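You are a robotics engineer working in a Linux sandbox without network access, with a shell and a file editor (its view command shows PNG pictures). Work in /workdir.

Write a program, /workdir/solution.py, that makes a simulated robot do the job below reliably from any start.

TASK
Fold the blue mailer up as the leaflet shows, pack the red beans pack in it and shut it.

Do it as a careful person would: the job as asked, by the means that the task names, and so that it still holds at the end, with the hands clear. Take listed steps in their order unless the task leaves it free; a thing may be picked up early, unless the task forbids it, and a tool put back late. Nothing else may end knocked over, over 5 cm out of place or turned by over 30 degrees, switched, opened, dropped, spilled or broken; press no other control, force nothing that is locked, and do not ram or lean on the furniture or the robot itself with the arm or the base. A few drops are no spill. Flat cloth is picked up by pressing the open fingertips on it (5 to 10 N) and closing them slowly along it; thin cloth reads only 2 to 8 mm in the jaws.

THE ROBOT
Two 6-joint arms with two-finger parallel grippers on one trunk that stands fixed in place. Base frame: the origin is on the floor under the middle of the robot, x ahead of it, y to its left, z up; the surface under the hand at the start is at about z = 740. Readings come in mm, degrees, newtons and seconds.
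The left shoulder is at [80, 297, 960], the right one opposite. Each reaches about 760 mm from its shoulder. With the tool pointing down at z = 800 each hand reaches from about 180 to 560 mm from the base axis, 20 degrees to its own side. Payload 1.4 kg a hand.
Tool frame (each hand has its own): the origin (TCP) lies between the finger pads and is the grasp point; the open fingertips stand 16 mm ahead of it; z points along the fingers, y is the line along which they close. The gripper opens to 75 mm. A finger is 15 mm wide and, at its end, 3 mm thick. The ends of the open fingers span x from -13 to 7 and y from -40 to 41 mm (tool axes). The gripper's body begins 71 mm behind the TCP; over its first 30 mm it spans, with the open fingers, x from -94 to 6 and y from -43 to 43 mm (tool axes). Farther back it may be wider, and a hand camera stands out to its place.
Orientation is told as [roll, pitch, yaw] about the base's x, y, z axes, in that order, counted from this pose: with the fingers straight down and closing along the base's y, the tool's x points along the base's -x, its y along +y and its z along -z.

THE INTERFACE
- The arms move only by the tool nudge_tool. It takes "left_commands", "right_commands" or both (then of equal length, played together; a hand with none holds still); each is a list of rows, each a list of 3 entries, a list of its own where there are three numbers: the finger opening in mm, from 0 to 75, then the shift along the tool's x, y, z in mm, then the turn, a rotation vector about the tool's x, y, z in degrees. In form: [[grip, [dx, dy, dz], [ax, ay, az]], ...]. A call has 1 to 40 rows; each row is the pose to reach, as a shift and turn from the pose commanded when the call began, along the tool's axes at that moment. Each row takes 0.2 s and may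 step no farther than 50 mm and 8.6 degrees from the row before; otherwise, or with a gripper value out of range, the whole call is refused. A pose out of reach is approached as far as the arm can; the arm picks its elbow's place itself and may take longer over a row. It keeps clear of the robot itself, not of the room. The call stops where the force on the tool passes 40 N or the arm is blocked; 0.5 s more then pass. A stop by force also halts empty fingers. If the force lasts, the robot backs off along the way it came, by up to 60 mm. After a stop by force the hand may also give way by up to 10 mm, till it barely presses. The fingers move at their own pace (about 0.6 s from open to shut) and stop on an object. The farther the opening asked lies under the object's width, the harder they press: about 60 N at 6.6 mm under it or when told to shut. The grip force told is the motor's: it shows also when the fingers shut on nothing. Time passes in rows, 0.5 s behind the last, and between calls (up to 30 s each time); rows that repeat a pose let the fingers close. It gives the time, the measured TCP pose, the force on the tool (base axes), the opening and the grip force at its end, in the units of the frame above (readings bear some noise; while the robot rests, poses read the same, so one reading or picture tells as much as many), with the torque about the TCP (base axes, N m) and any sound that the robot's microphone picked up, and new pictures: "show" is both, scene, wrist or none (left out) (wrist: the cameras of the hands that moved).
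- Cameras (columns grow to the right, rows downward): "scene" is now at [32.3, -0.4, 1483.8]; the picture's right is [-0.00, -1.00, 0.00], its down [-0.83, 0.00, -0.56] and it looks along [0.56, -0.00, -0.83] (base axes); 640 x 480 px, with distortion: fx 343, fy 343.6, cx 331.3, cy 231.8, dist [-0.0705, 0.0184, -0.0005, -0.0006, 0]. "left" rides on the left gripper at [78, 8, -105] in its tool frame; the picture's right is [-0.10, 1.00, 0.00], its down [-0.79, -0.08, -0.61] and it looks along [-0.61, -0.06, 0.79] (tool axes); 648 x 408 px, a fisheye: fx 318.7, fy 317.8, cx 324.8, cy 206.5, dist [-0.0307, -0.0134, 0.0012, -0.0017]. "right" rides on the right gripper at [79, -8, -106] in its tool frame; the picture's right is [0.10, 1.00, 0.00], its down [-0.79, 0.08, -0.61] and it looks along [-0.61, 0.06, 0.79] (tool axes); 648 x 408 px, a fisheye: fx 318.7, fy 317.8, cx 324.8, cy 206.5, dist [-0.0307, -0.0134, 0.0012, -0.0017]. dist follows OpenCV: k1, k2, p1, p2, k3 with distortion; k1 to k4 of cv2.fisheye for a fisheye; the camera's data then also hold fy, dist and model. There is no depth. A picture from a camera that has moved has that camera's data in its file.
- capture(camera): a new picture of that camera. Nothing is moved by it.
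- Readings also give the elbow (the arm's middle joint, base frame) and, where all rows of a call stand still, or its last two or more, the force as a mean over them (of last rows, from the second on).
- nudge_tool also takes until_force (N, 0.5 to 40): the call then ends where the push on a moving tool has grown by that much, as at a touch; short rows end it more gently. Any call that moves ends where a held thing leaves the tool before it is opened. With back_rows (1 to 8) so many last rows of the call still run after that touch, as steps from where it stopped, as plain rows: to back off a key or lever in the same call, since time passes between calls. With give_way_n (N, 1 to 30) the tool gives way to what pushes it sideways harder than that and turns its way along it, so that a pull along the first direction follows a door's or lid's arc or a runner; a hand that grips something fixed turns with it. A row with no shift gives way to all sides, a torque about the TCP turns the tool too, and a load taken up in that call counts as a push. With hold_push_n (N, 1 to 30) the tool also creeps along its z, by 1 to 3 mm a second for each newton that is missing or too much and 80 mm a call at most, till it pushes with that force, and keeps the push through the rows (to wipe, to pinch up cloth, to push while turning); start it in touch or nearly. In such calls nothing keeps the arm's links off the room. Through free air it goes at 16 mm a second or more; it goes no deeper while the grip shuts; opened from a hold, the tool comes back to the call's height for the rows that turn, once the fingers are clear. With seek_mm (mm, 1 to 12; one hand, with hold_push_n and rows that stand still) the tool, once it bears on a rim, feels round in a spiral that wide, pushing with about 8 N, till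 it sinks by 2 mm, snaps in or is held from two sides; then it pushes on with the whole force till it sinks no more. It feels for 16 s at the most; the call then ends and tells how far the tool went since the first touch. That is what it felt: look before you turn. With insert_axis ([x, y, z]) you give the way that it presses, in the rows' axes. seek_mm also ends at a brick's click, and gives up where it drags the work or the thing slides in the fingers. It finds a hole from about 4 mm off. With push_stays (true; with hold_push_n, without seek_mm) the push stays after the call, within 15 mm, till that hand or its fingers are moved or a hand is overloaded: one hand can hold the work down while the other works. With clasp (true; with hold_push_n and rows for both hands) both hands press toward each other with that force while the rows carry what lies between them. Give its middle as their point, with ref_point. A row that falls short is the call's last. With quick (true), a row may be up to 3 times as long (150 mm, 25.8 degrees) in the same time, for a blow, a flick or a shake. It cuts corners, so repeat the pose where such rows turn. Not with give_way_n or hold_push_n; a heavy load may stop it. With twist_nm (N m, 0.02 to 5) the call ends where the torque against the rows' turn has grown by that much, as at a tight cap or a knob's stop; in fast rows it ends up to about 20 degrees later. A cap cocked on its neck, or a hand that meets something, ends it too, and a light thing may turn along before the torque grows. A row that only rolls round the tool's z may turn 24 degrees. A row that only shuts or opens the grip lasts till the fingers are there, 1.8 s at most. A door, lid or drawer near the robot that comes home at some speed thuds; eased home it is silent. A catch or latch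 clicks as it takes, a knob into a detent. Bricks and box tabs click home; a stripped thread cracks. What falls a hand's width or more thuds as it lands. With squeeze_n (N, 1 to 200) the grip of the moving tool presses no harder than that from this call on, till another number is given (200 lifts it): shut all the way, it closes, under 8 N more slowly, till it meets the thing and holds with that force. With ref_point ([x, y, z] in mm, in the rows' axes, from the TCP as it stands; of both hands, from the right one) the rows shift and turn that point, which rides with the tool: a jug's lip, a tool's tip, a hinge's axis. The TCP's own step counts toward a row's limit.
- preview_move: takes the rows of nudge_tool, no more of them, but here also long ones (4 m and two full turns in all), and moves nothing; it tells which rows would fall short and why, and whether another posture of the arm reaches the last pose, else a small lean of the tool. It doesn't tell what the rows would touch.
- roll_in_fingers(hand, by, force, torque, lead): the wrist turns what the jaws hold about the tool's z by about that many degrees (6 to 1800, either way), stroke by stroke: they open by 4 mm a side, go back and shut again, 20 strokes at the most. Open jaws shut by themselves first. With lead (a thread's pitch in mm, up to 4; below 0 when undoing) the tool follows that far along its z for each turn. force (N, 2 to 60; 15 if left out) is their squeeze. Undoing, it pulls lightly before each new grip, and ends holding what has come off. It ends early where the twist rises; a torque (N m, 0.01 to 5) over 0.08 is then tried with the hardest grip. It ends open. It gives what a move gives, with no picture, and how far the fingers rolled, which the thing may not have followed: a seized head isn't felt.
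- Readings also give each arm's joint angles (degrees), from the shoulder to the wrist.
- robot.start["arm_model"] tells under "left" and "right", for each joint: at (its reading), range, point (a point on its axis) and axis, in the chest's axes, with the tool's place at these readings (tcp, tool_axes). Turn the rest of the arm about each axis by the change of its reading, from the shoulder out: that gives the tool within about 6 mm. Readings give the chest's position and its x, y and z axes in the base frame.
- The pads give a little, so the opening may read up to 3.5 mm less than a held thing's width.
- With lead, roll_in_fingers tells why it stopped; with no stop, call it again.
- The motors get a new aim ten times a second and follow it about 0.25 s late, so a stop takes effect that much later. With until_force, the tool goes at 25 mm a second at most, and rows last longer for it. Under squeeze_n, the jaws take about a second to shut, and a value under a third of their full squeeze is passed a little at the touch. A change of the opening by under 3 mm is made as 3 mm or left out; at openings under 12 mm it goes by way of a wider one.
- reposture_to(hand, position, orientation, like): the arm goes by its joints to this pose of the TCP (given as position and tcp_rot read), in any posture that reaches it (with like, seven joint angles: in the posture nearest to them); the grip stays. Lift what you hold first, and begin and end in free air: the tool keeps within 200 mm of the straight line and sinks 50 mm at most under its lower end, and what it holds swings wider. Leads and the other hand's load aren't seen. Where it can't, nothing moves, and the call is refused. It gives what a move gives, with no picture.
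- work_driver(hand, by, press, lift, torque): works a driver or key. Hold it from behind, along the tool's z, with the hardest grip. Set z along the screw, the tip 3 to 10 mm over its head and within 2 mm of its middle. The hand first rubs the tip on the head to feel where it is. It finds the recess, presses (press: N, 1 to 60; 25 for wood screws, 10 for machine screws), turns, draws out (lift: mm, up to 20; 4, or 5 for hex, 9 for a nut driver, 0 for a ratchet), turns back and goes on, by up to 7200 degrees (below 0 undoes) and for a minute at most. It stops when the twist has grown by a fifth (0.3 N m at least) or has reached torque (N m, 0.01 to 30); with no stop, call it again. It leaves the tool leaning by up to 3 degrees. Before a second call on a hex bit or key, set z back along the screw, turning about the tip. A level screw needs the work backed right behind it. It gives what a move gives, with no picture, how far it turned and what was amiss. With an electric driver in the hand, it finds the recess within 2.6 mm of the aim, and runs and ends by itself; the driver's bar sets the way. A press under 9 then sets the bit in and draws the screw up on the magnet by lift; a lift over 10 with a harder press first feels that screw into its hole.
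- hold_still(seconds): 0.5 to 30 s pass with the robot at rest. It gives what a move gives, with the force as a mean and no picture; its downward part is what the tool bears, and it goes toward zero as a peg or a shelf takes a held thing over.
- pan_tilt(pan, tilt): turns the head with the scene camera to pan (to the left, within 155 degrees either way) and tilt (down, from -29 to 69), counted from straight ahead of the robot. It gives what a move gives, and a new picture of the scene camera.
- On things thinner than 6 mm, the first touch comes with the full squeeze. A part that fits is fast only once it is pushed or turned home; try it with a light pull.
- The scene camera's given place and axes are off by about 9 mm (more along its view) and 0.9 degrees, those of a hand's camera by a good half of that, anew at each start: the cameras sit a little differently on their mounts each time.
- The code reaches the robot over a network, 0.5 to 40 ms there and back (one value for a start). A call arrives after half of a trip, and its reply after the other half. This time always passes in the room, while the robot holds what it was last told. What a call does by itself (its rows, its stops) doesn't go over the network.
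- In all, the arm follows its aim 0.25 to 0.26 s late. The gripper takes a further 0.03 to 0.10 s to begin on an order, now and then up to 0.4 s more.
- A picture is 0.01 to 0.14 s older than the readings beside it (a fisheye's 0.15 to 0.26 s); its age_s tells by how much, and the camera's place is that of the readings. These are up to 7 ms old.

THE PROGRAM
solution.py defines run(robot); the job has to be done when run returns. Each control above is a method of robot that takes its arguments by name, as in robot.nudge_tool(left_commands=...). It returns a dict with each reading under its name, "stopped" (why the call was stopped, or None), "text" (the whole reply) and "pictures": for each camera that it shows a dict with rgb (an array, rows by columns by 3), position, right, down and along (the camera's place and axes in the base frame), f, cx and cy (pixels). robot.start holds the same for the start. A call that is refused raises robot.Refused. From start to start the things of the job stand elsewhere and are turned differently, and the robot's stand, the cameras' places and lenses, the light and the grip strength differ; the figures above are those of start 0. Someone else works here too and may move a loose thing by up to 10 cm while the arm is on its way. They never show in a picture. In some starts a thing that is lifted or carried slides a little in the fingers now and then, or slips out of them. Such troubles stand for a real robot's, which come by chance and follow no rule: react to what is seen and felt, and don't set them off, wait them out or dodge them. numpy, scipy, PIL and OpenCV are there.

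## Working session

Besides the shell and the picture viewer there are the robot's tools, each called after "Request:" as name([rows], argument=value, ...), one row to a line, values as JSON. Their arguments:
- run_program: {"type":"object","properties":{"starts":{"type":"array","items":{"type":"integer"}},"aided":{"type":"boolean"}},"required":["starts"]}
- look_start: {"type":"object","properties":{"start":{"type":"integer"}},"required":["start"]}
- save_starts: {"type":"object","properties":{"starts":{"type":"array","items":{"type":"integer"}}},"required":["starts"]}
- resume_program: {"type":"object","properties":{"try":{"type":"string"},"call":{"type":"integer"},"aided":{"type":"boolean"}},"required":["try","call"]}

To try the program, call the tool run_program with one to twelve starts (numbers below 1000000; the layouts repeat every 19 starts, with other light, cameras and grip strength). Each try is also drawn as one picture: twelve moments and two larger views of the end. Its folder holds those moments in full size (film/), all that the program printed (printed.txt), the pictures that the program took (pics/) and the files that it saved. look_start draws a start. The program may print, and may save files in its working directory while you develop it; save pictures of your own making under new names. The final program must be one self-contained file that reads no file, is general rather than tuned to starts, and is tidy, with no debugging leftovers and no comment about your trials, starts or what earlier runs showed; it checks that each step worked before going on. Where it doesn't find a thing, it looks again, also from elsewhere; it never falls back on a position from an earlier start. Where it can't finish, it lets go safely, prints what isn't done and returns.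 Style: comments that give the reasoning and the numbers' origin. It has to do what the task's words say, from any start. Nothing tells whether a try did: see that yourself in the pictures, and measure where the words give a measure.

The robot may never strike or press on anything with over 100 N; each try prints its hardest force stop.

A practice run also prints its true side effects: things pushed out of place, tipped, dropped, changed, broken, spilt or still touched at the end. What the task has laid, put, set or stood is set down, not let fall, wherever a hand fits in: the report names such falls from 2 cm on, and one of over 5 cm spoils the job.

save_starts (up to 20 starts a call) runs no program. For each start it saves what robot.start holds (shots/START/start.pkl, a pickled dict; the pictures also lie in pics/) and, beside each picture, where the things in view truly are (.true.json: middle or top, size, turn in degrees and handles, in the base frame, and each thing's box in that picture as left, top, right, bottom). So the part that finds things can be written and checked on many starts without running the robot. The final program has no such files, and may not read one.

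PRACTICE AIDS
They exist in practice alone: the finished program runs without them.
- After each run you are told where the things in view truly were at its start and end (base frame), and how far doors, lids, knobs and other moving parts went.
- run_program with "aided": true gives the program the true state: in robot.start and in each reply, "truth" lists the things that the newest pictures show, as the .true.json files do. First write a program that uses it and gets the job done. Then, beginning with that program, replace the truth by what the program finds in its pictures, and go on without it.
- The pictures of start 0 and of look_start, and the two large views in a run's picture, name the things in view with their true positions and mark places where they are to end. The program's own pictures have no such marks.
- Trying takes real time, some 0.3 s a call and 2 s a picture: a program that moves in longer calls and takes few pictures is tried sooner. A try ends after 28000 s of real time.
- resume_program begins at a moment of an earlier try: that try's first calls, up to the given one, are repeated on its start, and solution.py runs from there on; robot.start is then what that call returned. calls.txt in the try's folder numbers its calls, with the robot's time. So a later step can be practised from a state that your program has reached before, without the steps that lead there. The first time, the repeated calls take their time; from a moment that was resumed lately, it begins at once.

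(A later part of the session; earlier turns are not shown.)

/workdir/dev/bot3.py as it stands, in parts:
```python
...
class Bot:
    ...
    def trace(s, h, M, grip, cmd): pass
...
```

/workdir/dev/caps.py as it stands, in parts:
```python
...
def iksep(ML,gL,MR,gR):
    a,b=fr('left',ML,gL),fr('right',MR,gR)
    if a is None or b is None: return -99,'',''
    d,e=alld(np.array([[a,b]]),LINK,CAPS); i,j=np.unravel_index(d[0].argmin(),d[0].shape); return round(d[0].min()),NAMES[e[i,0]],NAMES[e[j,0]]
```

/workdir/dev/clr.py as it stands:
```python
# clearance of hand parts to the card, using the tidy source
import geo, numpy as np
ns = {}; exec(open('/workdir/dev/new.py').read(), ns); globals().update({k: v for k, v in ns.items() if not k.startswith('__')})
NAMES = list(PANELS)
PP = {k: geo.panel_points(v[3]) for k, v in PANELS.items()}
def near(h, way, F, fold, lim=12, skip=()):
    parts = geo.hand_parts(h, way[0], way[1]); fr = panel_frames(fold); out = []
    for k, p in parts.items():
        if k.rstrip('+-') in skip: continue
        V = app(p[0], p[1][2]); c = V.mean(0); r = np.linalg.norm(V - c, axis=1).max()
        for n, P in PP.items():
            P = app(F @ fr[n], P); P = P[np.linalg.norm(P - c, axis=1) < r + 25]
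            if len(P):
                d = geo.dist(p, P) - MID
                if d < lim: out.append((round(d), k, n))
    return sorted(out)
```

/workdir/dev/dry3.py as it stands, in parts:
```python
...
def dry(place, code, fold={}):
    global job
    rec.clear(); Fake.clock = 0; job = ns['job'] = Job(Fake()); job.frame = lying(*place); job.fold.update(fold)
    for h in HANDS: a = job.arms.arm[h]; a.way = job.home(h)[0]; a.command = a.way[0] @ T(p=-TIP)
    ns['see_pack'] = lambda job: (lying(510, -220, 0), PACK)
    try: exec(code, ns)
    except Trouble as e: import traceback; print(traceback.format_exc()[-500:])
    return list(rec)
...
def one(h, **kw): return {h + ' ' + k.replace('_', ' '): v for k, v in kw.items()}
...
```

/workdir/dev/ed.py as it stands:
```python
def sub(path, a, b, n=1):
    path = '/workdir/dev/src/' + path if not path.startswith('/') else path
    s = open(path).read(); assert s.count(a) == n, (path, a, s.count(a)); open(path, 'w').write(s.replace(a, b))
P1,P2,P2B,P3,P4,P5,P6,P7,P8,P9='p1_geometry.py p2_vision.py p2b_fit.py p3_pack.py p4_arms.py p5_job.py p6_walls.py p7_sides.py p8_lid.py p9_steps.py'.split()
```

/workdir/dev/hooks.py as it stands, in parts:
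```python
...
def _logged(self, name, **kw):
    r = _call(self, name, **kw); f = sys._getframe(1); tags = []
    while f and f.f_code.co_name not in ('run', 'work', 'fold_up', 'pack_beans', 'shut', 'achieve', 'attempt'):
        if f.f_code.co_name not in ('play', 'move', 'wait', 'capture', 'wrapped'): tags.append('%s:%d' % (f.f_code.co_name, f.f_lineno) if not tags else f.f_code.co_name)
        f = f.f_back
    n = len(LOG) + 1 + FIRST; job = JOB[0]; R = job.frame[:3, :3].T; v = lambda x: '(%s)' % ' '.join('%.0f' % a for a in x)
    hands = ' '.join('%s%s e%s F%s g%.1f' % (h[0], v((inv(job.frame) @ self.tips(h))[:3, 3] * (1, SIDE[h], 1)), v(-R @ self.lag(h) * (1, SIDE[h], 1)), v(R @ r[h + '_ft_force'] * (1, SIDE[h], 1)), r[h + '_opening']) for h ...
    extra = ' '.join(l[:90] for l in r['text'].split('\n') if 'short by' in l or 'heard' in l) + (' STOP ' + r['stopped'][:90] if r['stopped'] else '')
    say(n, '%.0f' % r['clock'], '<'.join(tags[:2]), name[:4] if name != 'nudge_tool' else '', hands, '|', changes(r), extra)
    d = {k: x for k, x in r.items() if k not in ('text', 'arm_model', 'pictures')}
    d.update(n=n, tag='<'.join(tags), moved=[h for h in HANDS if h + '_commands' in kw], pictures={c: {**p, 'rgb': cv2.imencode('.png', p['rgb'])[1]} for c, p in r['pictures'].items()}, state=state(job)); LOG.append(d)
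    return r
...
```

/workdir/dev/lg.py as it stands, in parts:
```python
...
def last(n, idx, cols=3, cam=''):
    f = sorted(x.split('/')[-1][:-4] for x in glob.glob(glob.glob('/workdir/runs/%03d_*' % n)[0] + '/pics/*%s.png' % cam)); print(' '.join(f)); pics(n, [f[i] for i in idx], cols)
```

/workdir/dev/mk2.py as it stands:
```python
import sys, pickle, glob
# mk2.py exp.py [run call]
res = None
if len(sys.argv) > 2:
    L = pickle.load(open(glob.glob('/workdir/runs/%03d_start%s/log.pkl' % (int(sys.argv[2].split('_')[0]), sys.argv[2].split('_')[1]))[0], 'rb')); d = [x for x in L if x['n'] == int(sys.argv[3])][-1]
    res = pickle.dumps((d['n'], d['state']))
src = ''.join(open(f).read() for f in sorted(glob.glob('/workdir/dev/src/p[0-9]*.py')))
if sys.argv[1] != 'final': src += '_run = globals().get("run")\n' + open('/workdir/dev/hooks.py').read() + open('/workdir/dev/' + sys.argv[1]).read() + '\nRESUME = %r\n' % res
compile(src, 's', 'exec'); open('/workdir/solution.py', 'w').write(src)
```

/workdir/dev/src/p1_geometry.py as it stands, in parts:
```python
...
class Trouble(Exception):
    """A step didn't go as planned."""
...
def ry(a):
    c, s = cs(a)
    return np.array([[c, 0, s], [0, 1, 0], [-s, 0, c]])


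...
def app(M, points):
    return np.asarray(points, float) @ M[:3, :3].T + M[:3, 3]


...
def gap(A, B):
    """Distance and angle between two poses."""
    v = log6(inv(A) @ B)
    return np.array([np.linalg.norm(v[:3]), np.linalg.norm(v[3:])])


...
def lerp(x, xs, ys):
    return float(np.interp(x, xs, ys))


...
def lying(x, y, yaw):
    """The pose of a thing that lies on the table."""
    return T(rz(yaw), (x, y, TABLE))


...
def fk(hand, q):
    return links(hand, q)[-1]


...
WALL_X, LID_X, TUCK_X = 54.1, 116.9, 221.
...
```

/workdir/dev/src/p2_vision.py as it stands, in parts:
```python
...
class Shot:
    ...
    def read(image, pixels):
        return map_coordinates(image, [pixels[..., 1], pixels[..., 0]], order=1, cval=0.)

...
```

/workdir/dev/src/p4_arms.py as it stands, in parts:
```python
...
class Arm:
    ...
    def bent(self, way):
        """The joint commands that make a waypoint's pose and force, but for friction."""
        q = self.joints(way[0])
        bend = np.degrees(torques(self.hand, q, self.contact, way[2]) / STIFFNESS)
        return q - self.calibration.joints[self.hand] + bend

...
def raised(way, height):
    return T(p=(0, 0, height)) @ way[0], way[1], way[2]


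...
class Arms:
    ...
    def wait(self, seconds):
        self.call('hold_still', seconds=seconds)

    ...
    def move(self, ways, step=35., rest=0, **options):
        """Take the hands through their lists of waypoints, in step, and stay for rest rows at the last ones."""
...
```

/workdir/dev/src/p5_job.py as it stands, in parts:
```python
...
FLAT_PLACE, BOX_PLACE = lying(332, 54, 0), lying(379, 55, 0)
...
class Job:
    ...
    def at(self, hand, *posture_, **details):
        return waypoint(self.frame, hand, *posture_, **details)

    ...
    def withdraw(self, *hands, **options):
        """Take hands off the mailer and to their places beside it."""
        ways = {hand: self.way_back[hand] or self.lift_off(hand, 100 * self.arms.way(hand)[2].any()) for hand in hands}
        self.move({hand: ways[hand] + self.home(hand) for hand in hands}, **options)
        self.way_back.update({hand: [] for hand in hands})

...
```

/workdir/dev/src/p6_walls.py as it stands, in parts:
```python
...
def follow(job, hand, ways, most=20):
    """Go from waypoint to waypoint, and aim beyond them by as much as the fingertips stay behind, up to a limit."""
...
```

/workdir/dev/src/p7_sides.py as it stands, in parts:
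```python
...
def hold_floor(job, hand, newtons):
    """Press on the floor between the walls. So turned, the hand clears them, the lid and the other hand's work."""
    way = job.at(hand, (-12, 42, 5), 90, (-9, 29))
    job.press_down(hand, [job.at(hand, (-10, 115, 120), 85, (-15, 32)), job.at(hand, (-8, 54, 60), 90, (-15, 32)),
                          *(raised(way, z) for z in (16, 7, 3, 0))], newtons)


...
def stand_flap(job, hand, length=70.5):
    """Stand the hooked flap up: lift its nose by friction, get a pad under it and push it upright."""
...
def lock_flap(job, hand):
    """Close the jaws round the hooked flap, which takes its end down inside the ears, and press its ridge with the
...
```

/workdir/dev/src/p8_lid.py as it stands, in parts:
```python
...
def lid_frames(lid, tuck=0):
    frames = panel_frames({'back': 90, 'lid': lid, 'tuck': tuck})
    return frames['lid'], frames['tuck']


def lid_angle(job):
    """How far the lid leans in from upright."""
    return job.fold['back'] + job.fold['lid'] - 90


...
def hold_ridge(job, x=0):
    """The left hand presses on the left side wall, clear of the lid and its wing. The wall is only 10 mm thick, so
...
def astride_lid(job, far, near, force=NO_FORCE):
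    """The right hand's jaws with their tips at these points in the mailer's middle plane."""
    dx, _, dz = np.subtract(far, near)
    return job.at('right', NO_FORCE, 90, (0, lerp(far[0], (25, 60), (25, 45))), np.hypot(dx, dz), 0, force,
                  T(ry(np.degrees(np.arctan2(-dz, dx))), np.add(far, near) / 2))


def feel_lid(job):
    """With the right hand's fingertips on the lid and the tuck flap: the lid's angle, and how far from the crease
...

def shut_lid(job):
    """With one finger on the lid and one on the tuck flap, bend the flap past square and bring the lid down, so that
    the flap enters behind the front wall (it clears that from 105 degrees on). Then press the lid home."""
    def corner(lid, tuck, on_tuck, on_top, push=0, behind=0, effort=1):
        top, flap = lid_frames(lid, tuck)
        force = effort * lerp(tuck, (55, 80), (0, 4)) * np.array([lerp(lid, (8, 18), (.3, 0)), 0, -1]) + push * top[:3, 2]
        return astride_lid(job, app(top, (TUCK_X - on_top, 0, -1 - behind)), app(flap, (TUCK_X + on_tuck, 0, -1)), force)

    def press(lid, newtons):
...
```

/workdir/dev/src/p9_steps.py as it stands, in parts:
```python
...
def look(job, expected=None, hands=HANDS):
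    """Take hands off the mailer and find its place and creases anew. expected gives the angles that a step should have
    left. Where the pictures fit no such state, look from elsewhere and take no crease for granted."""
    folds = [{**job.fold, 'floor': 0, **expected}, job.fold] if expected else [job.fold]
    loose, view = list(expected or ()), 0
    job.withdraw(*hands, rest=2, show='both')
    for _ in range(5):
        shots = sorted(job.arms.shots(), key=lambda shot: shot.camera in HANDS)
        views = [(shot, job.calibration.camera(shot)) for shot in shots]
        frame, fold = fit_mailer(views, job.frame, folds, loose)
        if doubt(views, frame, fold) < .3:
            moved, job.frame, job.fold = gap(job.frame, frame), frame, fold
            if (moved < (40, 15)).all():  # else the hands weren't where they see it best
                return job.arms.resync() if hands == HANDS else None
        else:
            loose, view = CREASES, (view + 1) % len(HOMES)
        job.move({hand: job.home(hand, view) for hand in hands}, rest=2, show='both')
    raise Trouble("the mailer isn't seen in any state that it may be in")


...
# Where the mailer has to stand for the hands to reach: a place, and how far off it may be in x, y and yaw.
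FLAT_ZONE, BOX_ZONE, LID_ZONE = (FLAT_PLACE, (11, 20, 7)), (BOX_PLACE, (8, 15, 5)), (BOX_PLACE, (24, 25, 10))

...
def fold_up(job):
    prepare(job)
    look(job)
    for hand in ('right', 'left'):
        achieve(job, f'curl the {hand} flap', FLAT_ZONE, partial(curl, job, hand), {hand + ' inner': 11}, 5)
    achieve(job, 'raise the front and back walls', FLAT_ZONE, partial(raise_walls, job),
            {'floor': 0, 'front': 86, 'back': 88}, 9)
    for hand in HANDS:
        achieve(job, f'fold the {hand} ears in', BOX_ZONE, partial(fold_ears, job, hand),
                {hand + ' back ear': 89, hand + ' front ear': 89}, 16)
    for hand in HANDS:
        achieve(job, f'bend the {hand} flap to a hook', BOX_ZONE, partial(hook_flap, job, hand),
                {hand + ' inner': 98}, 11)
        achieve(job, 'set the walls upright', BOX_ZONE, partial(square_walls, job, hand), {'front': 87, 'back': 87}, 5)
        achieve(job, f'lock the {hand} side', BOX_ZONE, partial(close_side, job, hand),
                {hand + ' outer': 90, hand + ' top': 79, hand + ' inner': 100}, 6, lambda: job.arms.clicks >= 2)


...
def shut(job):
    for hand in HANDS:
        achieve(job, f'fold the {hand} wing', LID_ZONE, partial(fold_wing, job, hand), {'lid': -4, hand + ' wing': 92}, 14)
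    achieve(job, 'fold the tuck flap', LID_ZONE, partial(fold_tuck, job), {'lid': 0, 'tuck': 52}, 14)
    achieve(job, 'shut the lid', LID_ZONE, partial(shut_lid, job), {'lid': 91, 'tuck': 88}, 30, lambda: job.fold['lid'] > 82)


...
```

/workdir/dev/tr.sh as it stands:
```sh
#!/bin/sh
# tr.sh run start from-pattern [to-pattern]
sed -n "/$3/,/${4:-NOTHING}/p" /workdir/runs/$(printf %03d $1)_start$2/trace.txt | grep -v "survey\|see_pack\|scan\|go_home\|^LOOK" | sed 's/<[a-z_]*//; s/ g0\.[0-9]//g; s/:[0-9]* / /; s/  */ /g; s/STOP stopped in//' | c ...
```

```bash
cd /workdir/dev && export OMP_NUM_THREADS=1 && cat > t9.py <<'E'
exec(open('/workdir/dev/dry3.py').read())
ns['rec']=rec
LE = one('left', front_ear=88, back_ear=88); RE = one('right', front_ear=88, back_ear=88); RL = one('right', outer=90, top=80, inner=99)
folds=[{**LE,**RE,'front':89,'back':89,'lid':6},{**LE,**RE,**RL,'front':86,'back':86,'lid':0}]
r=dry((379,55,0),'hold_floor(job,"right", 25); stand_flap(job,"left"); lock_flap(job,"left")')
L=[x for x in r if x[0].startswith('withdraw')][0][4]
r=dry((379,55,0),'hold_floor(job,"left", 25); stand_flap(job,"right"); lock_flap(job,"right")')
R=[x for x in r if x[0].startswith('withdraw')][0][4]
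out=[]
for x,y,lx,ly,turn in [(-14,55,-9,20,90),(-12,42,-9,29,90)]+[(x,y,lx,ly,t) for x in (-14,-8,-2) for y,ly in ((55,20),(49,25),(43,29)) for lx in (-12,-8,-4,0) for t in (90,)]:
    w=job.at('right',(x,y,5),turn,(lx,ly)); a=job.arms.arm['right']; c=fk('right',a.bent(w))
    wl=job.at('left',(x,y,5),turn,(lx,ly)); cl=fk('left',job.arms.arm['left'].bent(wl))
    cl_=sorted((round(d),k,n) for f in folds for d,k,n in near('right',w,job.frame,f,15) if n!='floor')
    print(x,y,lx,ly,iksep(*L,c,0),iksep(cl,0,*R),cl_[:3])
E
python3 t9.py | cut -c1-170
```

```text
-14 55 -9 20 (22, 'l4', 'l4') (29, 'l4c', 'l4') [(4, 'base+', 'front'), (4, 'plate', 'front'), (5, 'plate', 'front')]
-12 42 -9 29 (38, 'pl+', 'finW') (39, 'finW', 'pl+') [(-1, 'plate', 'front'), (0, 'plate', 'front'), (6, 'base+', 'front')]
-14 55 -12 20 (20, 'l4', 'l4') (24, 'l4', 'l4') [(1, 'base+', 'front'), (3, 'plate', 'front'), (3, 'plate', 'front')]
-14 55 -8 20 (24, 'l4', 'l4') (31, 'l4c', 'l4') [(5, 'plate', 'front'), (5, 'plate', 'front'), (6, 'base+', 'front')]
-14 55 -4 20 (30, 'l4', 'l4c') (37, 'finW', 'pl+') [(-2, 'j5', 'tuck'), (6, 'base+', 'right inner'), (6, 'base+', 'right top')]
-14 55 0 20 (36, 'l4', 'l4c') (37, 'finW', 'pl+') [(-11, 'j5', 'tuck'), (4, 'j5', 'tuck'), (5, 'j5', 'lid')]
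-14 49 -12 25 (31, 'l4', 'l4') (35, 'l4', 'l4') [(0, 'base+', 'front'), (0, 'plate', 'front'), (1, 'plate', 'front')]
-14 49 -8 25 (35, 'l4', 'l4') (38, 'finW', 'pl+') [(2, 'plate', 'front'), (2, 'plate', 'front'), (5, 'base+', 'front')]
-14 49 -4 25 (39, 'pl+', 'finW') (39, 'finW', 'pl+') [(-2, 'j5', 'tuck'), (4, 'plate', 'front'), (4, 'plate', 'front')]
-14 49 0 25 (40, 'pl+', 'finW') (40, 'finW', 'pl+') [(-11, 'j5', 'tuck'), (4, 'j5', 'lid'), (4, 'j5', 'tuck')]
-14 43 -12 29 (39, 'l4', 'l4') (40, 'finW', 'pl+') [(-1, 'plate', 'front'), (-1, 'plate', 'front'), (0, 'base+', 'front')]
-14 43 -8 29 (39, 'pl+', 'finW') (40, 'finW', 'pl+') [(0, 'plate', 'front'), (0, 'plate', 'front'), (5, 'base+', 'front')]
-14 43 -4 29 (40, 'pl+', 'finW') (40, 'finW', 'pl+') [(-2, 'j5', 'tuck'), (2, 'plate', 'front'), (2, 'plate', 'front')]
-14 43 0 29 (41, 'pl+', 'finW') (41, 'finW', 'pl+') [(-11, 'j5', 'tuck'), (3, 'plate', 'front'), (4, 'j5', 'lid')]
-8 55 -12 20 (21, 'l4', 'l4') (27, 'l4', 'l4') [(2, 'plate', 'front'), (2, 'plate', 'front'), (5, 'base+', 'right inner')]
-8 55 -8 20 (26, 'l4', 'l4') (35, 'l4c', 'l4') [(4, 'j5', 'tuck'), (4, 'plate', 'front'), (4, 'plate', 'front')]
-8 55 -4 20 (33, 'l4', 'l4c') (36, 'finW', 'pl+') [(-6, 'j5', 'tuck'), (6, 'base+', 'right inner'), (6, 'base+', 'right top')]
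-8 55 0 20 (35, 'pl+', 'finW') (36, 'finW', 'pl+') [(-16, 'j5', 'tuck'), (0, 'j5', 'tuck'), (2, 'j5', 'lid')]
-8 49 -12 25 (33, 'l4', 'l4') (38, 'l4', 'l4') [(-1, 'plate', 'front'), (0, 'plate', 'front'), (4, 'base+', 'right inner')]
-8 49 -8 25 (37, 'l4', 'l4') (39, 'finW', 'pl+') [(2, 'j5', 'tuck'), (2, 'plate', 'front'), (2, 'plate', 'front')]
-8 49 -4 25 (39, 'pl+', 'finW') (40, 'finW', 'pl+') [(-6, 'j5', 'tuck'), (4, 'plate', 'front'), (4, 'plate', 'front')]
-8 49 0 25 (39, 'pl+', 'finW') (40, 'finW', 'pl+') [(-16, 'j5', 'tuck'), (0, 'j5', 'tuck'), (2, 'j5', 'lid')]
-8 43 -12 29 (40, 'pl+', 'finW') (40, 'finW', 'pl+') [(-3, 'plate', 'front'), (-2, 'plate', 'front'), (4, 'base+', 'right inner')]
-8 43 -8 29 (40, 'pl+', 'finW') (40, 'finW', 'pl+') [(0, 'plate', 'front'), (0, 'plate', 'front'), (3, 'j5', 'tuck')]
-8 43 -4 29 (41, 'pl+', 'finW') (41, 'finW', 'pl+') [(-7, 'j5', 'tuck'), (2, 'plate', 'front'), (2, 'plate', 'front')]
-8 43 0 29 (41, 'pl+', 'finW') (42, 'finW', 'pl+') [(-16, 'j5', 'tuck'), (-1, 'j5', 'tuck'), (0, 'j5', 'lid')]
-2 55 -12 20 (23, 'l4', 'l4') (31, 'l4', 'l4') [(1, 'plate', 'front'), (1, 'plate', 'front'), (5, 'base+', 'right inner')]
-2 55 -8 20 (30, 'l4', 'l4') (35, 'finW', 'pl+') [(-1, 'j5', 'tuck'), (3, 'plate', 'front'), (3, 'plate', 'front')]
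-2 55 -4 20 (35, 'pl+', 'finW') (35, 'finW', 'pl+') [(-10, 'j5', 'tuck'), (5, 'j5', 'tuck'), (6, 'base+', 'right inner')]
-2 55 0 20 (35, 'pl+', 'finW') (35, 'finW', 'pl+') [(-20, 'j5', 'tuck'), (-4, 'j5', 'tuck'), (0, 'j5', 'lid')]
-2 49 -12 25 (34, 'l4', 'l4') (39, 'finW', 'pl+') [(-2, 'plate', 'front'), (-1, 'plate', 'front'), (4, 'base+', 'right inner')]
-2 49 -8 25 (39, 'pl+', 'finW') (39, 'finW', 'pl+') [(-1, 'j5', 'tuck'), (1, 'plate', 'front'), (1, 'plate', 'front')]
-2 49 -4 25 (38, 'pl+', 'finW') (39, 'finW', 'pl+') [(-10, 'j5', 'tuck'), (3, 'plate', 'front'), (5, 'base+', 'right inner')]
-2 49 0 25 (38, 'pl+', 'finW') (39, 'finW', 'pl+') [(-21, 'j5', 'tuck'), (-4, 'j5', 'tuck'), (-1, 'j5', 'lid')]
-2 43 -12 29 (40, 'pl+', 'finW') (40, 'finW', 'pl+') [(-4, 'plate', 'front'), (-3, 'plate', 'front'), (4, 'base+', 'right inner')]
-2 43 -8 29 (40, 'pl+', 'finW') (40, 'finW', 'pl+') [(-1, 'j5', 'tuck'), (-1, 'plate', 'front'), (0, 'plate', 'front')]
-2 43 -4 29 (41, 'pl+', 'finW') (41, 'finW', 'pl+') [(-11, 'j5', 'tuck'), (2, 'plate', 'front'), (5, 'base+', 'right inner')]
-2 43 0 29 (40, 'pl+', 'finW') (41, 'finW', 'pl+') [(-21, 'j5', 'tuck'), (-4, 'j5', 'tuck'), (-2, 'j5', 'lid')]
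```

```bash
cd /workdir/dev && export OMP_NUM_THREADS=1 && python3 - <<'E'
from ed import *
sub(P7, "(-12, 42, 5), 90, (-9, 29))", "(-16, 50, 5), 90, (-7, 24))")
sub(P7, "job.at(hand, (-8, 54, 60), 90, (-15, 32))", "job.at(hand, (-9, 56, 60), 90, (-14, 32))")
sub(P9, "FLAT_ZONE, BOX_ZONE, LID_ZONE = (FLAT_PLACE, (11, 20, 7)), (BOX_PLACE, (8, 15, 5)), (BOX_PLACE, (24, 25, 10))", "FLAT_ZONE, BOX_ZONE, LID_ZONE = (FLAT_PLACE, (11, 20, 7)), (BOX_PLACE, (8, 15, 5)), (lying(372, 55, 0), (22, 25, 10))")
sub(P9, "moved, job.frame, job.fold = gap(job.frame, frame), frame, fold\n", "moved, job.frame, job.fold, folds = gap(job.frame, frame), frame, fold, [fold]\n")
sub(P9, "{'floor': 0, 'front': 86, 'back': 88}, 9)", "{'floor': 0, 'front': 87, 'back': 87}, 9)")
sub(P9, "< 78:", "< 80:", 3)
sub(P9, "partial(shut_lid, job), {'lid': 91, 'tuck': 88}, 30, lambda: job.fold['lid'] > 82)", "partial(shut_lid, job), {'lid': 91, 'tuck': 88}, 30, lambda: job.fold['lid'] > 80)")
s=open('src/p8_lid.py').read(); a=s.index('def shut_lid')
s=s[:a]+'''def lower_lid(job):
    """With one finger on the lid and one on the tuck flap, bend the flap past square and bring the lid down, so that
    the flap enters behind the front wall (it clears that from 105 degrees on)."""
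    def corner(lid, tuck, on_tuck, on_top, push=0, behind=0, effort=1):
        top, flap = lid_frames(lid, tuck)
        force = effort * lerp(tuck, (55, 80), (0, 4)) * np.array([lerp(lid, (8, 18), (.3, 0)), 0, -1]) + push * top[:3, 2]
        return astride_lid(job, app(top, (TUCK_X - on_top, 0, -1 - behind)), app(flap, (TUCK_X + on_tuck, 0, -1)), force)

    start = max(lid_angle(job), 0)
    first = corner(lid_angle(job), job.fold['tuck'] - 8, 42, -32, behind=10, effort=0)
    hold_ridge(job, -30)
    job.move({'right': [job.at('right', (20, 120, 240), 85, (0, 40), 45), raised(first, 25), first]})
    follow(job, 'right', [corner(start + 4, 65, 42, -18, behind=10), corner(start + 7, 88, 40, 4, behind=10),
                          corner(start + 9, 108, 38, 20, behind=6), corner(start + 11, 117, 36, 25)], 12)
    push, (lid, *grip) = 1., feel_lid(job)
    for goal in (20, 28, 36, 47, 56, 63, 68):
        for _ in range(3):
            if lid < goal - 4:
                job.move({'right': [corner(goal, 117, *grip, push)]}, step=20, rest=1)
                lid, *felt = feel_lid(job)
                push = np.clip(push + .2 * (goal - lid), -1, 6)  # a degree of lag takes about 0.3 N to make up
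                grip = felt if goal <= 36 else grip  # later the mailer is free to slide, which would falsify it
        if goal == 36:
            job.withdraw('left')  # the wing is about to come down on it
            push = min(push, 1.5)
    if lid < 62:
        raise Trouble("the lid doesn't come down")


def shut_lid(job):
    """Bring the lid down, press it home and hold it till its crease has set."""
    def press(lid, newtons):
        far = app(lid_frames(lid)[0], (TUCK_X - 26, 0, -1))
        return astride_lid(job, far, far - 52 * ry(-lerp(lid, (68, 85), (18, 0)))[:, 0], (0, 0, -newtons))

    if lid_angle(job) < 62:
        lower_lid(job)
    else:  # the tuck flap is in already
        job.move({'right': [raised(press(68, 0), 50)]})
    job.move({'right': [press(68, 2)]}, rest=2)
    job.move({'right': [press(76, 3), press(84, 4), press(90, 5)]}, rest=1)
    job.move({'right': [press(91, 14)]}, rest=3)
    job.arms.wait(10)
    job.move({'right': [press(91, 0), raised(press(90, 0), 60)]})


'''
open('src/p8_lid.py','w').write(s)
s=open('hooks.py').read().replace("l[:90] for l in r['text']","l[:(90 if 'heard' in l else 300)] for l in r['text']")
open('hooks.py','w').write(s)
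E
python3 cals.py shut sidel sider; python3 mk2.py x0.py; cat > sm.sh <<'E'
#!/bin/sh
# sm.sh run : one line per start with mishaps, retries, and bad looks
for d in /workdir/runs/$(printf %03d $1)_start*; do echo "## ${d##*start} $(grep -v '^real' $d/printed.txt | tail -1 | cut -c1-90)"; python3 - $d <<'P'
import sys,re
step='prepare';n=0;last=''
for l in open(sys.argv[1]+'/trace.txt'):
    l=re.sub(' +',' ',l.strip())
    if l.startswith('=='): step=l[3:];n=0
    elif l.startswith('MISHAP'): print('  ',step,'|',last.split(' |')[0][:90],'|',l[7:110])
    elif l.startswith('LOOK'):
        n+=1; d=float(re.search(r'doubt (\S+)',l)[1]); off=re.search(r'off \[(.*?)\]',l); off=[abs(float(x)) for x in off[1].split()] if off else [0,0,0]
        bad=[m for m in re.findall(r'(\w+)=(-?\d+)\(true (-?\d+)\)',l) if abs(int(m[1])-int(m[2]))>(13 if m[0] in('li','ri','lt','rt') else 8)]
        if d>.22 or max(off[:2])>4.5 or off[2]>2 or bad or n>(2 if 'walls' in step or 'left ears' in step else 1): print('  ',step,n,l[5:170])
    else: last=l
P
done
E
chmod +x sm.sh; ./sm.sh 80 | cut -c1-150 | head -8
```

```text
9
sidel withdraw:58r n31  sep 13 med 27 l4/l4 @8 [ 0. 12.  0.]
sider withdraw:58l n31  sep 13 med 25 finW/pl+ @8 [ 0. 12.  4.]
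## 11 The mailer is folded, packed and shut.
   bend the right flap to a hook 2 [375.8 54.8 -0.6] off [1.1 1.2 0. ] doubt 0.04 rt=11 ri=88
   shut the lid 1 [374.3 52.3 -0.8] off [ 0.7 -1.3 -0.2] doubt 0.11 lid=84(true 91) tuck=100(true 88)
## 3 The mailer is folded, packed and shut.
   bend the right flap to a hook | 150 432 press_down:916<hold_floor l(-18 59 6) e(-4 4 1) F(0 -0 1) g0.0 | stopped in row 12 (left hand): the force o
   bend the right flap to a hook 2 [377.9 58.8 -1.5] off [ 2.8 0.6 -0.2] doubt 0.04 rt=11 ri=89
## 7 The mailer is folded, packed and shut.
## 8 Stopped because it failed to lock the left side. Not done: folding the mailer up, packing 
```

```bash
cd /workdir/dev && W=200 ./tr.sh 80 11 "== bend the right" "== set"; grep "^LOOK" /workdir/runs/080_start11/trace.txt | sed -n 10,13p
```

```text
== bend the right flap to a hook
144 420 shift l(-55 22 45) e(0 2 -1) F(0 -0 2) g32.4 | 
145 423 jaws l(-57 23 42) e(-1 3 -3) F(-3 1 2) g2.7 | M(368 58 741)-1 t0 
146 424 follow l(-58 22 43) e(-2 2 -3) F(-4 1 0) g2.7 | M(375 53 742)-1 t0 
147 424 follow l(-58 21 44) e(-4 3 -4) F(-1 1 0) g2.7 | 
148 425 shift l(-58 22 42) e(-2 2 -3) F(0 -0 4) g2.7 | 
149 426 jaws l(-60 23 41) e(-5 3 -5) F(0 -0 0) g31.8 | M(375 53 741)-1 t0 
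150 428 shift l(-57 20 103) e(0 -0 2) F(3 -2 -1) g31.8 | 
151 430 withdraw l(-24 190 156) e(1 0 1) F(-0 -1 -2) g75.0 r(-26 192 151) e(-1 2 -4) F(-1 -0 -2) g75.0 | 
152 435 press_down l(-22 60 2) e(-8 5 -3) F(-1 0 20) | 
153 438 roll_flap r(-22 241 21) e(-2 -0 -1) F(0 -1 1) | 
154 441 roll_flap r(-22 163 42) e(-2 4 -1) F(-2 3 2) | ri=88 rt=11 
155 445 roll_flap r(-23 131 6) e(-3 7 -4) F(-1 3 9) | ri=154 rt=26 
156 448 roll_flap r(-11 210 109) e(-1 0 -1) F(-0 -1 -2) | ri=87 rt=11 
157 454 withdraw l(-27 191 154) e(-0 1 -1) F(-1 1 -2) g75.0 r(-23 191 155) e(0 0 0) F(3 -1 1) g75.0 | 
== set the walls upright
LOOK [370.1  58.2  -0.2] off [ 0.5 -1.4 -0.6] doubt 0.04 lo=90 lt=79
LOOK [376.1  53.9  -0.6] off [1.4 0.3 0. ] doubt 0.04 
LOOK [375.8  54.8  -0.6] off [1.1 1.2 0. ] doubt 0.04 rt=11 ri=88
LOOK [372.8  53.   -0.3] off [ 0.2  0.4 -0.7] doubt 0.04 rfe=90 ro=90 rt=79 ri=100
```

Request:
run_program(starts=[19,20,21,23,24,25,27,29,32,34,36,37], aided=true)

```text
start 19: the program ran to its end; ended at 809 s after 299 calls; force stops 0; side effects: none; picture: runs/081_start19/film.png
truly, at the start (base frame, mm): blue mailer middle [393.0, 253.0, 741.0], turned -82.0 degrees; red beans pack middle [492.0, -127.0, 758.0], turned -146.0 degrees; blue mailer inside top [397.0, 254.0, 743.0], turned -82.0 degrees; blue mailer left front ear middle [293.0, 359.0, 741.0], turned to -0.0 degrees (shut 90.0, open 0.0); blue mailer left outer wall middle [375.0, 382.0, 741.0], turned to -0.0 degrees (shut 90.0, open 0.0); blue mailer left wall top middle [370.0, 416.0, 741.0], turned to 0.0 degrees (shut 90.0, open 0.0); blue mailer front wall middle [309.0, 241.0, 741.0], turned to 0.0 degrees (shut 90.0, open 0.0); blue mailer left inner wall middle [365.0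, 450.0, 741.0], turned to 0.0 degrees (shut 90.0, open 0.0); blue mailer left back ear middle [460.0, 382.0, 741.0], turned to 0.0 degrees (shut 90.0, open 0.0); blue mailer right front ear middle [327.0, 124.0, 741.0], turned to -0.0 degrees (shut 90.0, open 0.0); blue mailer right inner wall middle [421.0, 56.0, 741.0], turned to 0.0 degrees (shut 90.0, open 0.0); blue mailer right wall top middle [416.0, 90.0, 741.0], turned to 0.0 degrees (shut 90.0, open 0.0); blue mailer back wall middle [478.0, 265.0, 741.0], turned to -0.0 degrees (shut 90.0, open 0.0); blue mailer right outer wall middle [411.0, 124.0, 741.0], turned to -0.0 degrees (shut 90.0, open 0.0); blue mailer left lid wing middle [545.0, 386.0, 741.0], turned to 0.0 degrees (shut 90.0, open 0.0); blue mailer lid middle [561.0, 277.0, 741.0], turned to -0.0 degrees (shut 90.0, open 0.0)
truly, at the end (base frame, mm): blue mailer left wall top middle [367.0, 154.0, 805.0], turned to 80.8 degrees (shut 90.0, open 0.0); blue mailer right wall top middle [364.0, -37.0, 805.0], turned to 78.8 degrees (shut 90.0, open 0.0); blue mailer left outer wall middle [367.0, 157.0, 773.0], turned to 89.6 degrees (shut 90.0, open 0.0); blue mailer right outer wall middle [364.0, -40.0, 773.0], turned to 89.7 degrees (shut 90.0, open 0.0); blue mailer left inner wall middle [367.0, 150.0, 775.0], turned to 98.5 degrees (shut 90.0, open 0.0); blue mailer left lid wing middle [368.0, 144.0, 779.0], turned to 95.1 degrees (shut 90.0, open 0.0); blue mailer right inner wall middle [364.0, -33.0, 775.0], turned to 100.4 degrees (shut 90.0, open 0.0); blue mailer lid middle [366.0, 59.0, 802.0], turned to 91.4 degrees (shut 90.0, open 0.0); blue mailer front wall middle [311.0, 60.0, 773.0], turned to 89.2 degrees (shut 90.0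, open 0.0); blue mailer tuck flap middle [314.0, 59.0, 772.0], turned to 88.2 degrees (shut 90.0, open 0.0); blue mailer back wall middle [419.0, 58.0, 773.0], turned to 91.2 degrees (shut 90.0, open 0.0); carrying knob middle [382.0, -341.0, 755.0], turned -90.0 degrees; cayenne shaker middle [472.0, -351.0, 774.0], turned -90.0 degrees; toothpick cup middle [402.0, -421.0, 774.0], turned -90.0 degrees; salt shaker middle [532.0, -421.0, 774.0], turned -90.0 degrees
truly, parts that move: blue mailer left front ear turns from 90 (shut) to 0 (open) degrees: -0 at the start, -11.3 to 154.6 on the way, 89.5 at the end; blue mailer left outer wall turns from 90 (shut) to 0 (open) degrees: -0 at the start, -0.1 to 90.5 on the way, 89.6 at the end; blue mailer left wall top turns from 90 (shut) to 0 (open) degrees: 0 at the start, 0 to 82 on the way, 80.8 at the end; blue mailer front wall turns from 90 (shut) to 0 (open) degrees: 0 at the start, 0 to 141.9 on the way, 89.2 at the end; blue mailer left inner wall turns from 90 (shut) to 0 (open) degrees: 0 at the start, 0 to 154.2 on the way, 98.5 at the end; blue mailer left back ear turns from 90 (shut) to 0 (open) degrees: 0 at the start, -28.1 to 156.2 on the way, 89.5 at the end; blue mailer right front ear turns from 90 (shut) to 0 (open) degrees: -0 at the start, -11.3 to 146.1 on the way, 89.5 at the end; blue mailer right inner wall turns from 90 (shut) to 0 (open) degrees: 0 at the start, 0 to 154.2 on the way, 100.4 at the end
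The mailer is folded, packed and shut.
real 1362

start 20: the program ran to its end; ended at 731 s after 263 calls; force stops 0; side effects: none; picture: runs/081_start20/film.png
truly, at the start (base frame, mm): blue mailer middle [235.0, 17.0, 741.0], turned -95.0 degrees; red beans pack middle [430.0, -180.0, 758.0], turned -151.0 degrees; blue mailer inside top [239.0, 17.0, 743.0], turned -95.0 degrees; blue mailer left back ear middle [330.0, 128.0, 741.0], turned to 0.0 degrees (shut 90.0, open 0.0); blue mailer back wall middle [321.0, 9.0, 741.0], turned to -0.0 degrees (shut 90.0, open 0.0); blue mailer right back ear middle [308.0, -109.0, 741.0], turned to 0.0 degrees (shut 90.0, open 0.0); blue mailer left lid wing middle [415.0, 111.0, 741.0], turned to 0.0 degrees (shut 90.0, open 0.0); blue mailer right lid wing middle [394.0, -108.0, 741.0], turned to 0.0 degrees (shut 90.0, open 0.0); blue mailer left outer wall middle [248.0, 147.0, 741.0], turned to -0.0 degrees (shut 90.0, open 0.0); blue mailer lid middle [404.0, 1.0, 741.0], turned to -0.0 degrees (shut 90.0, open 0.0); blue mailer right inner wall middle [217.0, -181.0, 741.0], turned to 0.0 degrees (shut 90.0, open 0.0); blue mailer left wall top middle [251.0, 181.0, 741.0], turned to 0.0 degrees (shut 90.0, open 0.0); blue mailer right wall top middle [220.0, -147.0, 741.0], turned to 0.0 degrees (shut 90.0, open 0.0); blue mailer right outer wall middle [223.0, -112.0, 741.0], turned to -0.0 degrees (shut 90.0, open 0.0); blue mailer left inner wall middle [254.0, 216.0, 741.0], turned to 0.0 degrees (shut 90.0, open 0.0); blue mailer left front ear middle [163.0, 143.0, 741.0], turned to -0.0 degrees (shut 90.0, open 0.0)
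truly, at the end (base frame, mm): blue mailer left wall top middle [366.0, 144.0, 805.0], turned to 78.8 degrees (shut 90.0, open 0.0); blue mailer right wall top middle [364.0, -46.0, 805.0], turned to 79.3 degrees (shut 90.0, open 0.0); blue mailer left outer wall middle [366.0, 148.0, 773.0], turned to 89.7 degrees (shut 90.0, open 0.0); blue mailer right outer wall middle [364.0, -49.0, 773.0], turned to 89.7 degrees (shut 90.0, open 0.0); blue mailer left inner wall middle [366.0, 140.0, 775.0], turned to 100.4 degrees (shut 90.0, open 0.0); blue mailer right inner wall middle [364.0, -42.0, 775.0], turned to 99.9 degrees (shut 90.0, open 0.0); blue mailer lid middle [365.0, 49.0, 802.0], turned to 91.4 degrees (shut 90.0, open 0.0); blue mailer front wall middle [311.0, 50.0, 773.0], turned to 89.2 degrees (shut 90.0, open 0.0); blue mailer tuck flap middle [314.0, 50.0, 772.0], turned to 88.2 degrees (shut 90.0, open 0.0); blue mailer back wall middle [418.0, 49.0, 773.0], turned to 91.2 degrees (shut 90.0, open 0.0); carrying knob middle [282.0, -441.0, 755.0], turned -90.0 degrees; cayenne shaker middle [372.0, -451.0, 774.0], turned -90.0 degrees; leaflet middle [704.0, 101.0, 873.0], turned -90.0 degrees; toothpick cup middle [302.0, -521.0, 774.0], turned -90.0 degrees; salt shaker middle [432.0, -521.0, 774.0], turned -90.0 degrees
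truly, parts that move: blue mailer left back ear turns from 90 (shut) to 0 (open) degrees: 0 at the start, -28.6 to 163.3 on the way, 89.5 at the end; blue mailer back wall turns from 90 (shut) to 0 (open) degrees: -0 at the start, -0 to 148.4 on the way, 91.2 at the end; blue mailer right back ear turns from 90 (shut) to 0 (open) degrees: 0 at the start, -28.6 to 158.1 on the way, 89.5 at the end; blue mailer left lid wing turns from 90 (shut) to 0 (open) degrees: 0 at the start, 0 to 163.5 on the way, 95.4 at the end; blue mailer right lid wing turns from 90 (shut) to 0 (open) degrees: 0 at the start, -0.4 to 162.2 on the way, 94.6 at the end; blue mailer left outer wall turns from 90 (shut) to 0 (open) degrees: -0 at the start, -0.1 to 90.5 on the way, 89.7 at the end; blue mailer lid turns from 90 (shut) to 0 (open) degrees: -0 at the start, -29.1 to 91.4 on the way, 91.4 at the end; blue mailer right inner wall turns from 90 (shut) to 0 (open) degrees: 0 at the start, 0 to 154.2 on the way, 99.9 at the end
The mailer is folded, packed and shut.
real 1187

start 21: the program did not end by itself; ended at 121 s after 48 calls; force stops 0; side effects: none; picture: runs/081_start21/film.png
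truly, at the start (base frame, mm): blue mailer middle [304.0, 165.0, 741.0], turned -78.0 degrees; red beans pack middle [460.0, -93.0, 758.0], turned -95.0 degrees; blue mailer inside top [308.0, 166.0, 743.0], turned -78.0 degrees; toothpick cup middle [352.0, -421.0, 774.0], turned -90.0 degrees; carrying knob middle [332.0, -341.0, 755.0], turned -90.0 degrees; cayenne shaker middle [422.0, -351.0, 774.0], turned -90.0 degrees; salt shaker middle [482.0, -421.0, 774.0], turned -90.0 degrees; blue mailer left outer wall middle [276.0, 292.0, 741.0], turned to -0.0 degrees (shut 90.0, open 0.0); blue mailer left back ear middle [360.0, 299.0, 741.0], turned to 0.0 degrees (shut 90.0, open 0.0); blue mailer left wall top middle [268.0, 326.0, 741.0], turned to 0.0 degrees (shut 90.0, open 0.0); blue mailer back wall middle [388.0, 183.0, 741.0], turned to -0.0 degrees (shut 90.0, open 0.0); blue mailer left front ear middle [196.0, 263.0, 741.0], turned to -0.0 degrees (shut 90.0, open 0.0); blue mailer left inner wall middle [261.0, 359.0, 741.0], turned to 0.0 degrees (shut 90.0, open 0.0); blue mailer front wall middle [221.0, 146.0, 741.0], turned to 0.0 degrees (shut 90.0, open 0.0); blue mailer left lid wing middle [446.0, 309.0, 741.0], turned to 0.0 degrees (shut 90.0, open 0.0); blue mailer lid middle [469.0, 201.0, 741.0], turned to -0.0 degrees (shut 90.0, open 0.0)
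truly, at the end (base frame, mm): blue mailer middle [330.0, 54.0, 741.0], turned -89.0 degrees; red beans pack middle [514.0, -225.0, 758.0], turned -180.0 degrees; blue mailer inside top [334.0, 54.0, 743.0], turned -89.0 degrees; blue mailer right inner wall middle [334.0, -144.0, 749.0], turned to 10.8 degrees (shut 90.0, open 0.0); blue mailer left inner wall middle [326.0, 253.0, 742.0], turned to 0.0 degrees (shut 90.0, open 0.0); blue mailer left wall top middle [326.0, 219.0, 742.0], turned to 0.1 degrees (shut 90.0, open 0.0); blue mailer right wall top middle [333.0, -111.0, 742.0], turned to 0.8 degrees (shut 90.0, open 0.0); blue mailer left outer wall middle [327.0, 184.0, 742.0], turned to 0.0 degrees (shut 90.0, open 0.0); blue mailer right outer wall middle [333.0, -76.0, 742.0], turned to 0.6 degrees (shut 90.0, open 0.0); blue mailer right front ear middle [248.0, -67.0, 742.0], turned to 0.0 degrees (shut 90.0, open 0.0); blue mailer left front ear middle [243.0, 171.0, 742.0], turned to 0.0 degrees (shut 90.0, open 0.0); blue mailer left back ear middle [411.0, 174.0, 742.0], turned to 0.1 degrees (shut 90.0, open 0.0); blue mailer right back ear middle [416.0, -63.0, 742.0], turned to 0.0 degrees (shut 90.0, open 0.0); carrying knob middle [332.0, -341.0, 755.0], turned -90.0 degrees; blue mailer front wall middle [245.0, 52.0, 742.0], turned to 0.0 degrees (shut 90.0, open 0.0); blue mailer left lid wing middle [497.0, 168.0, 742.0], turned to 0.0 degrees (shut 90.0, open 0.0)
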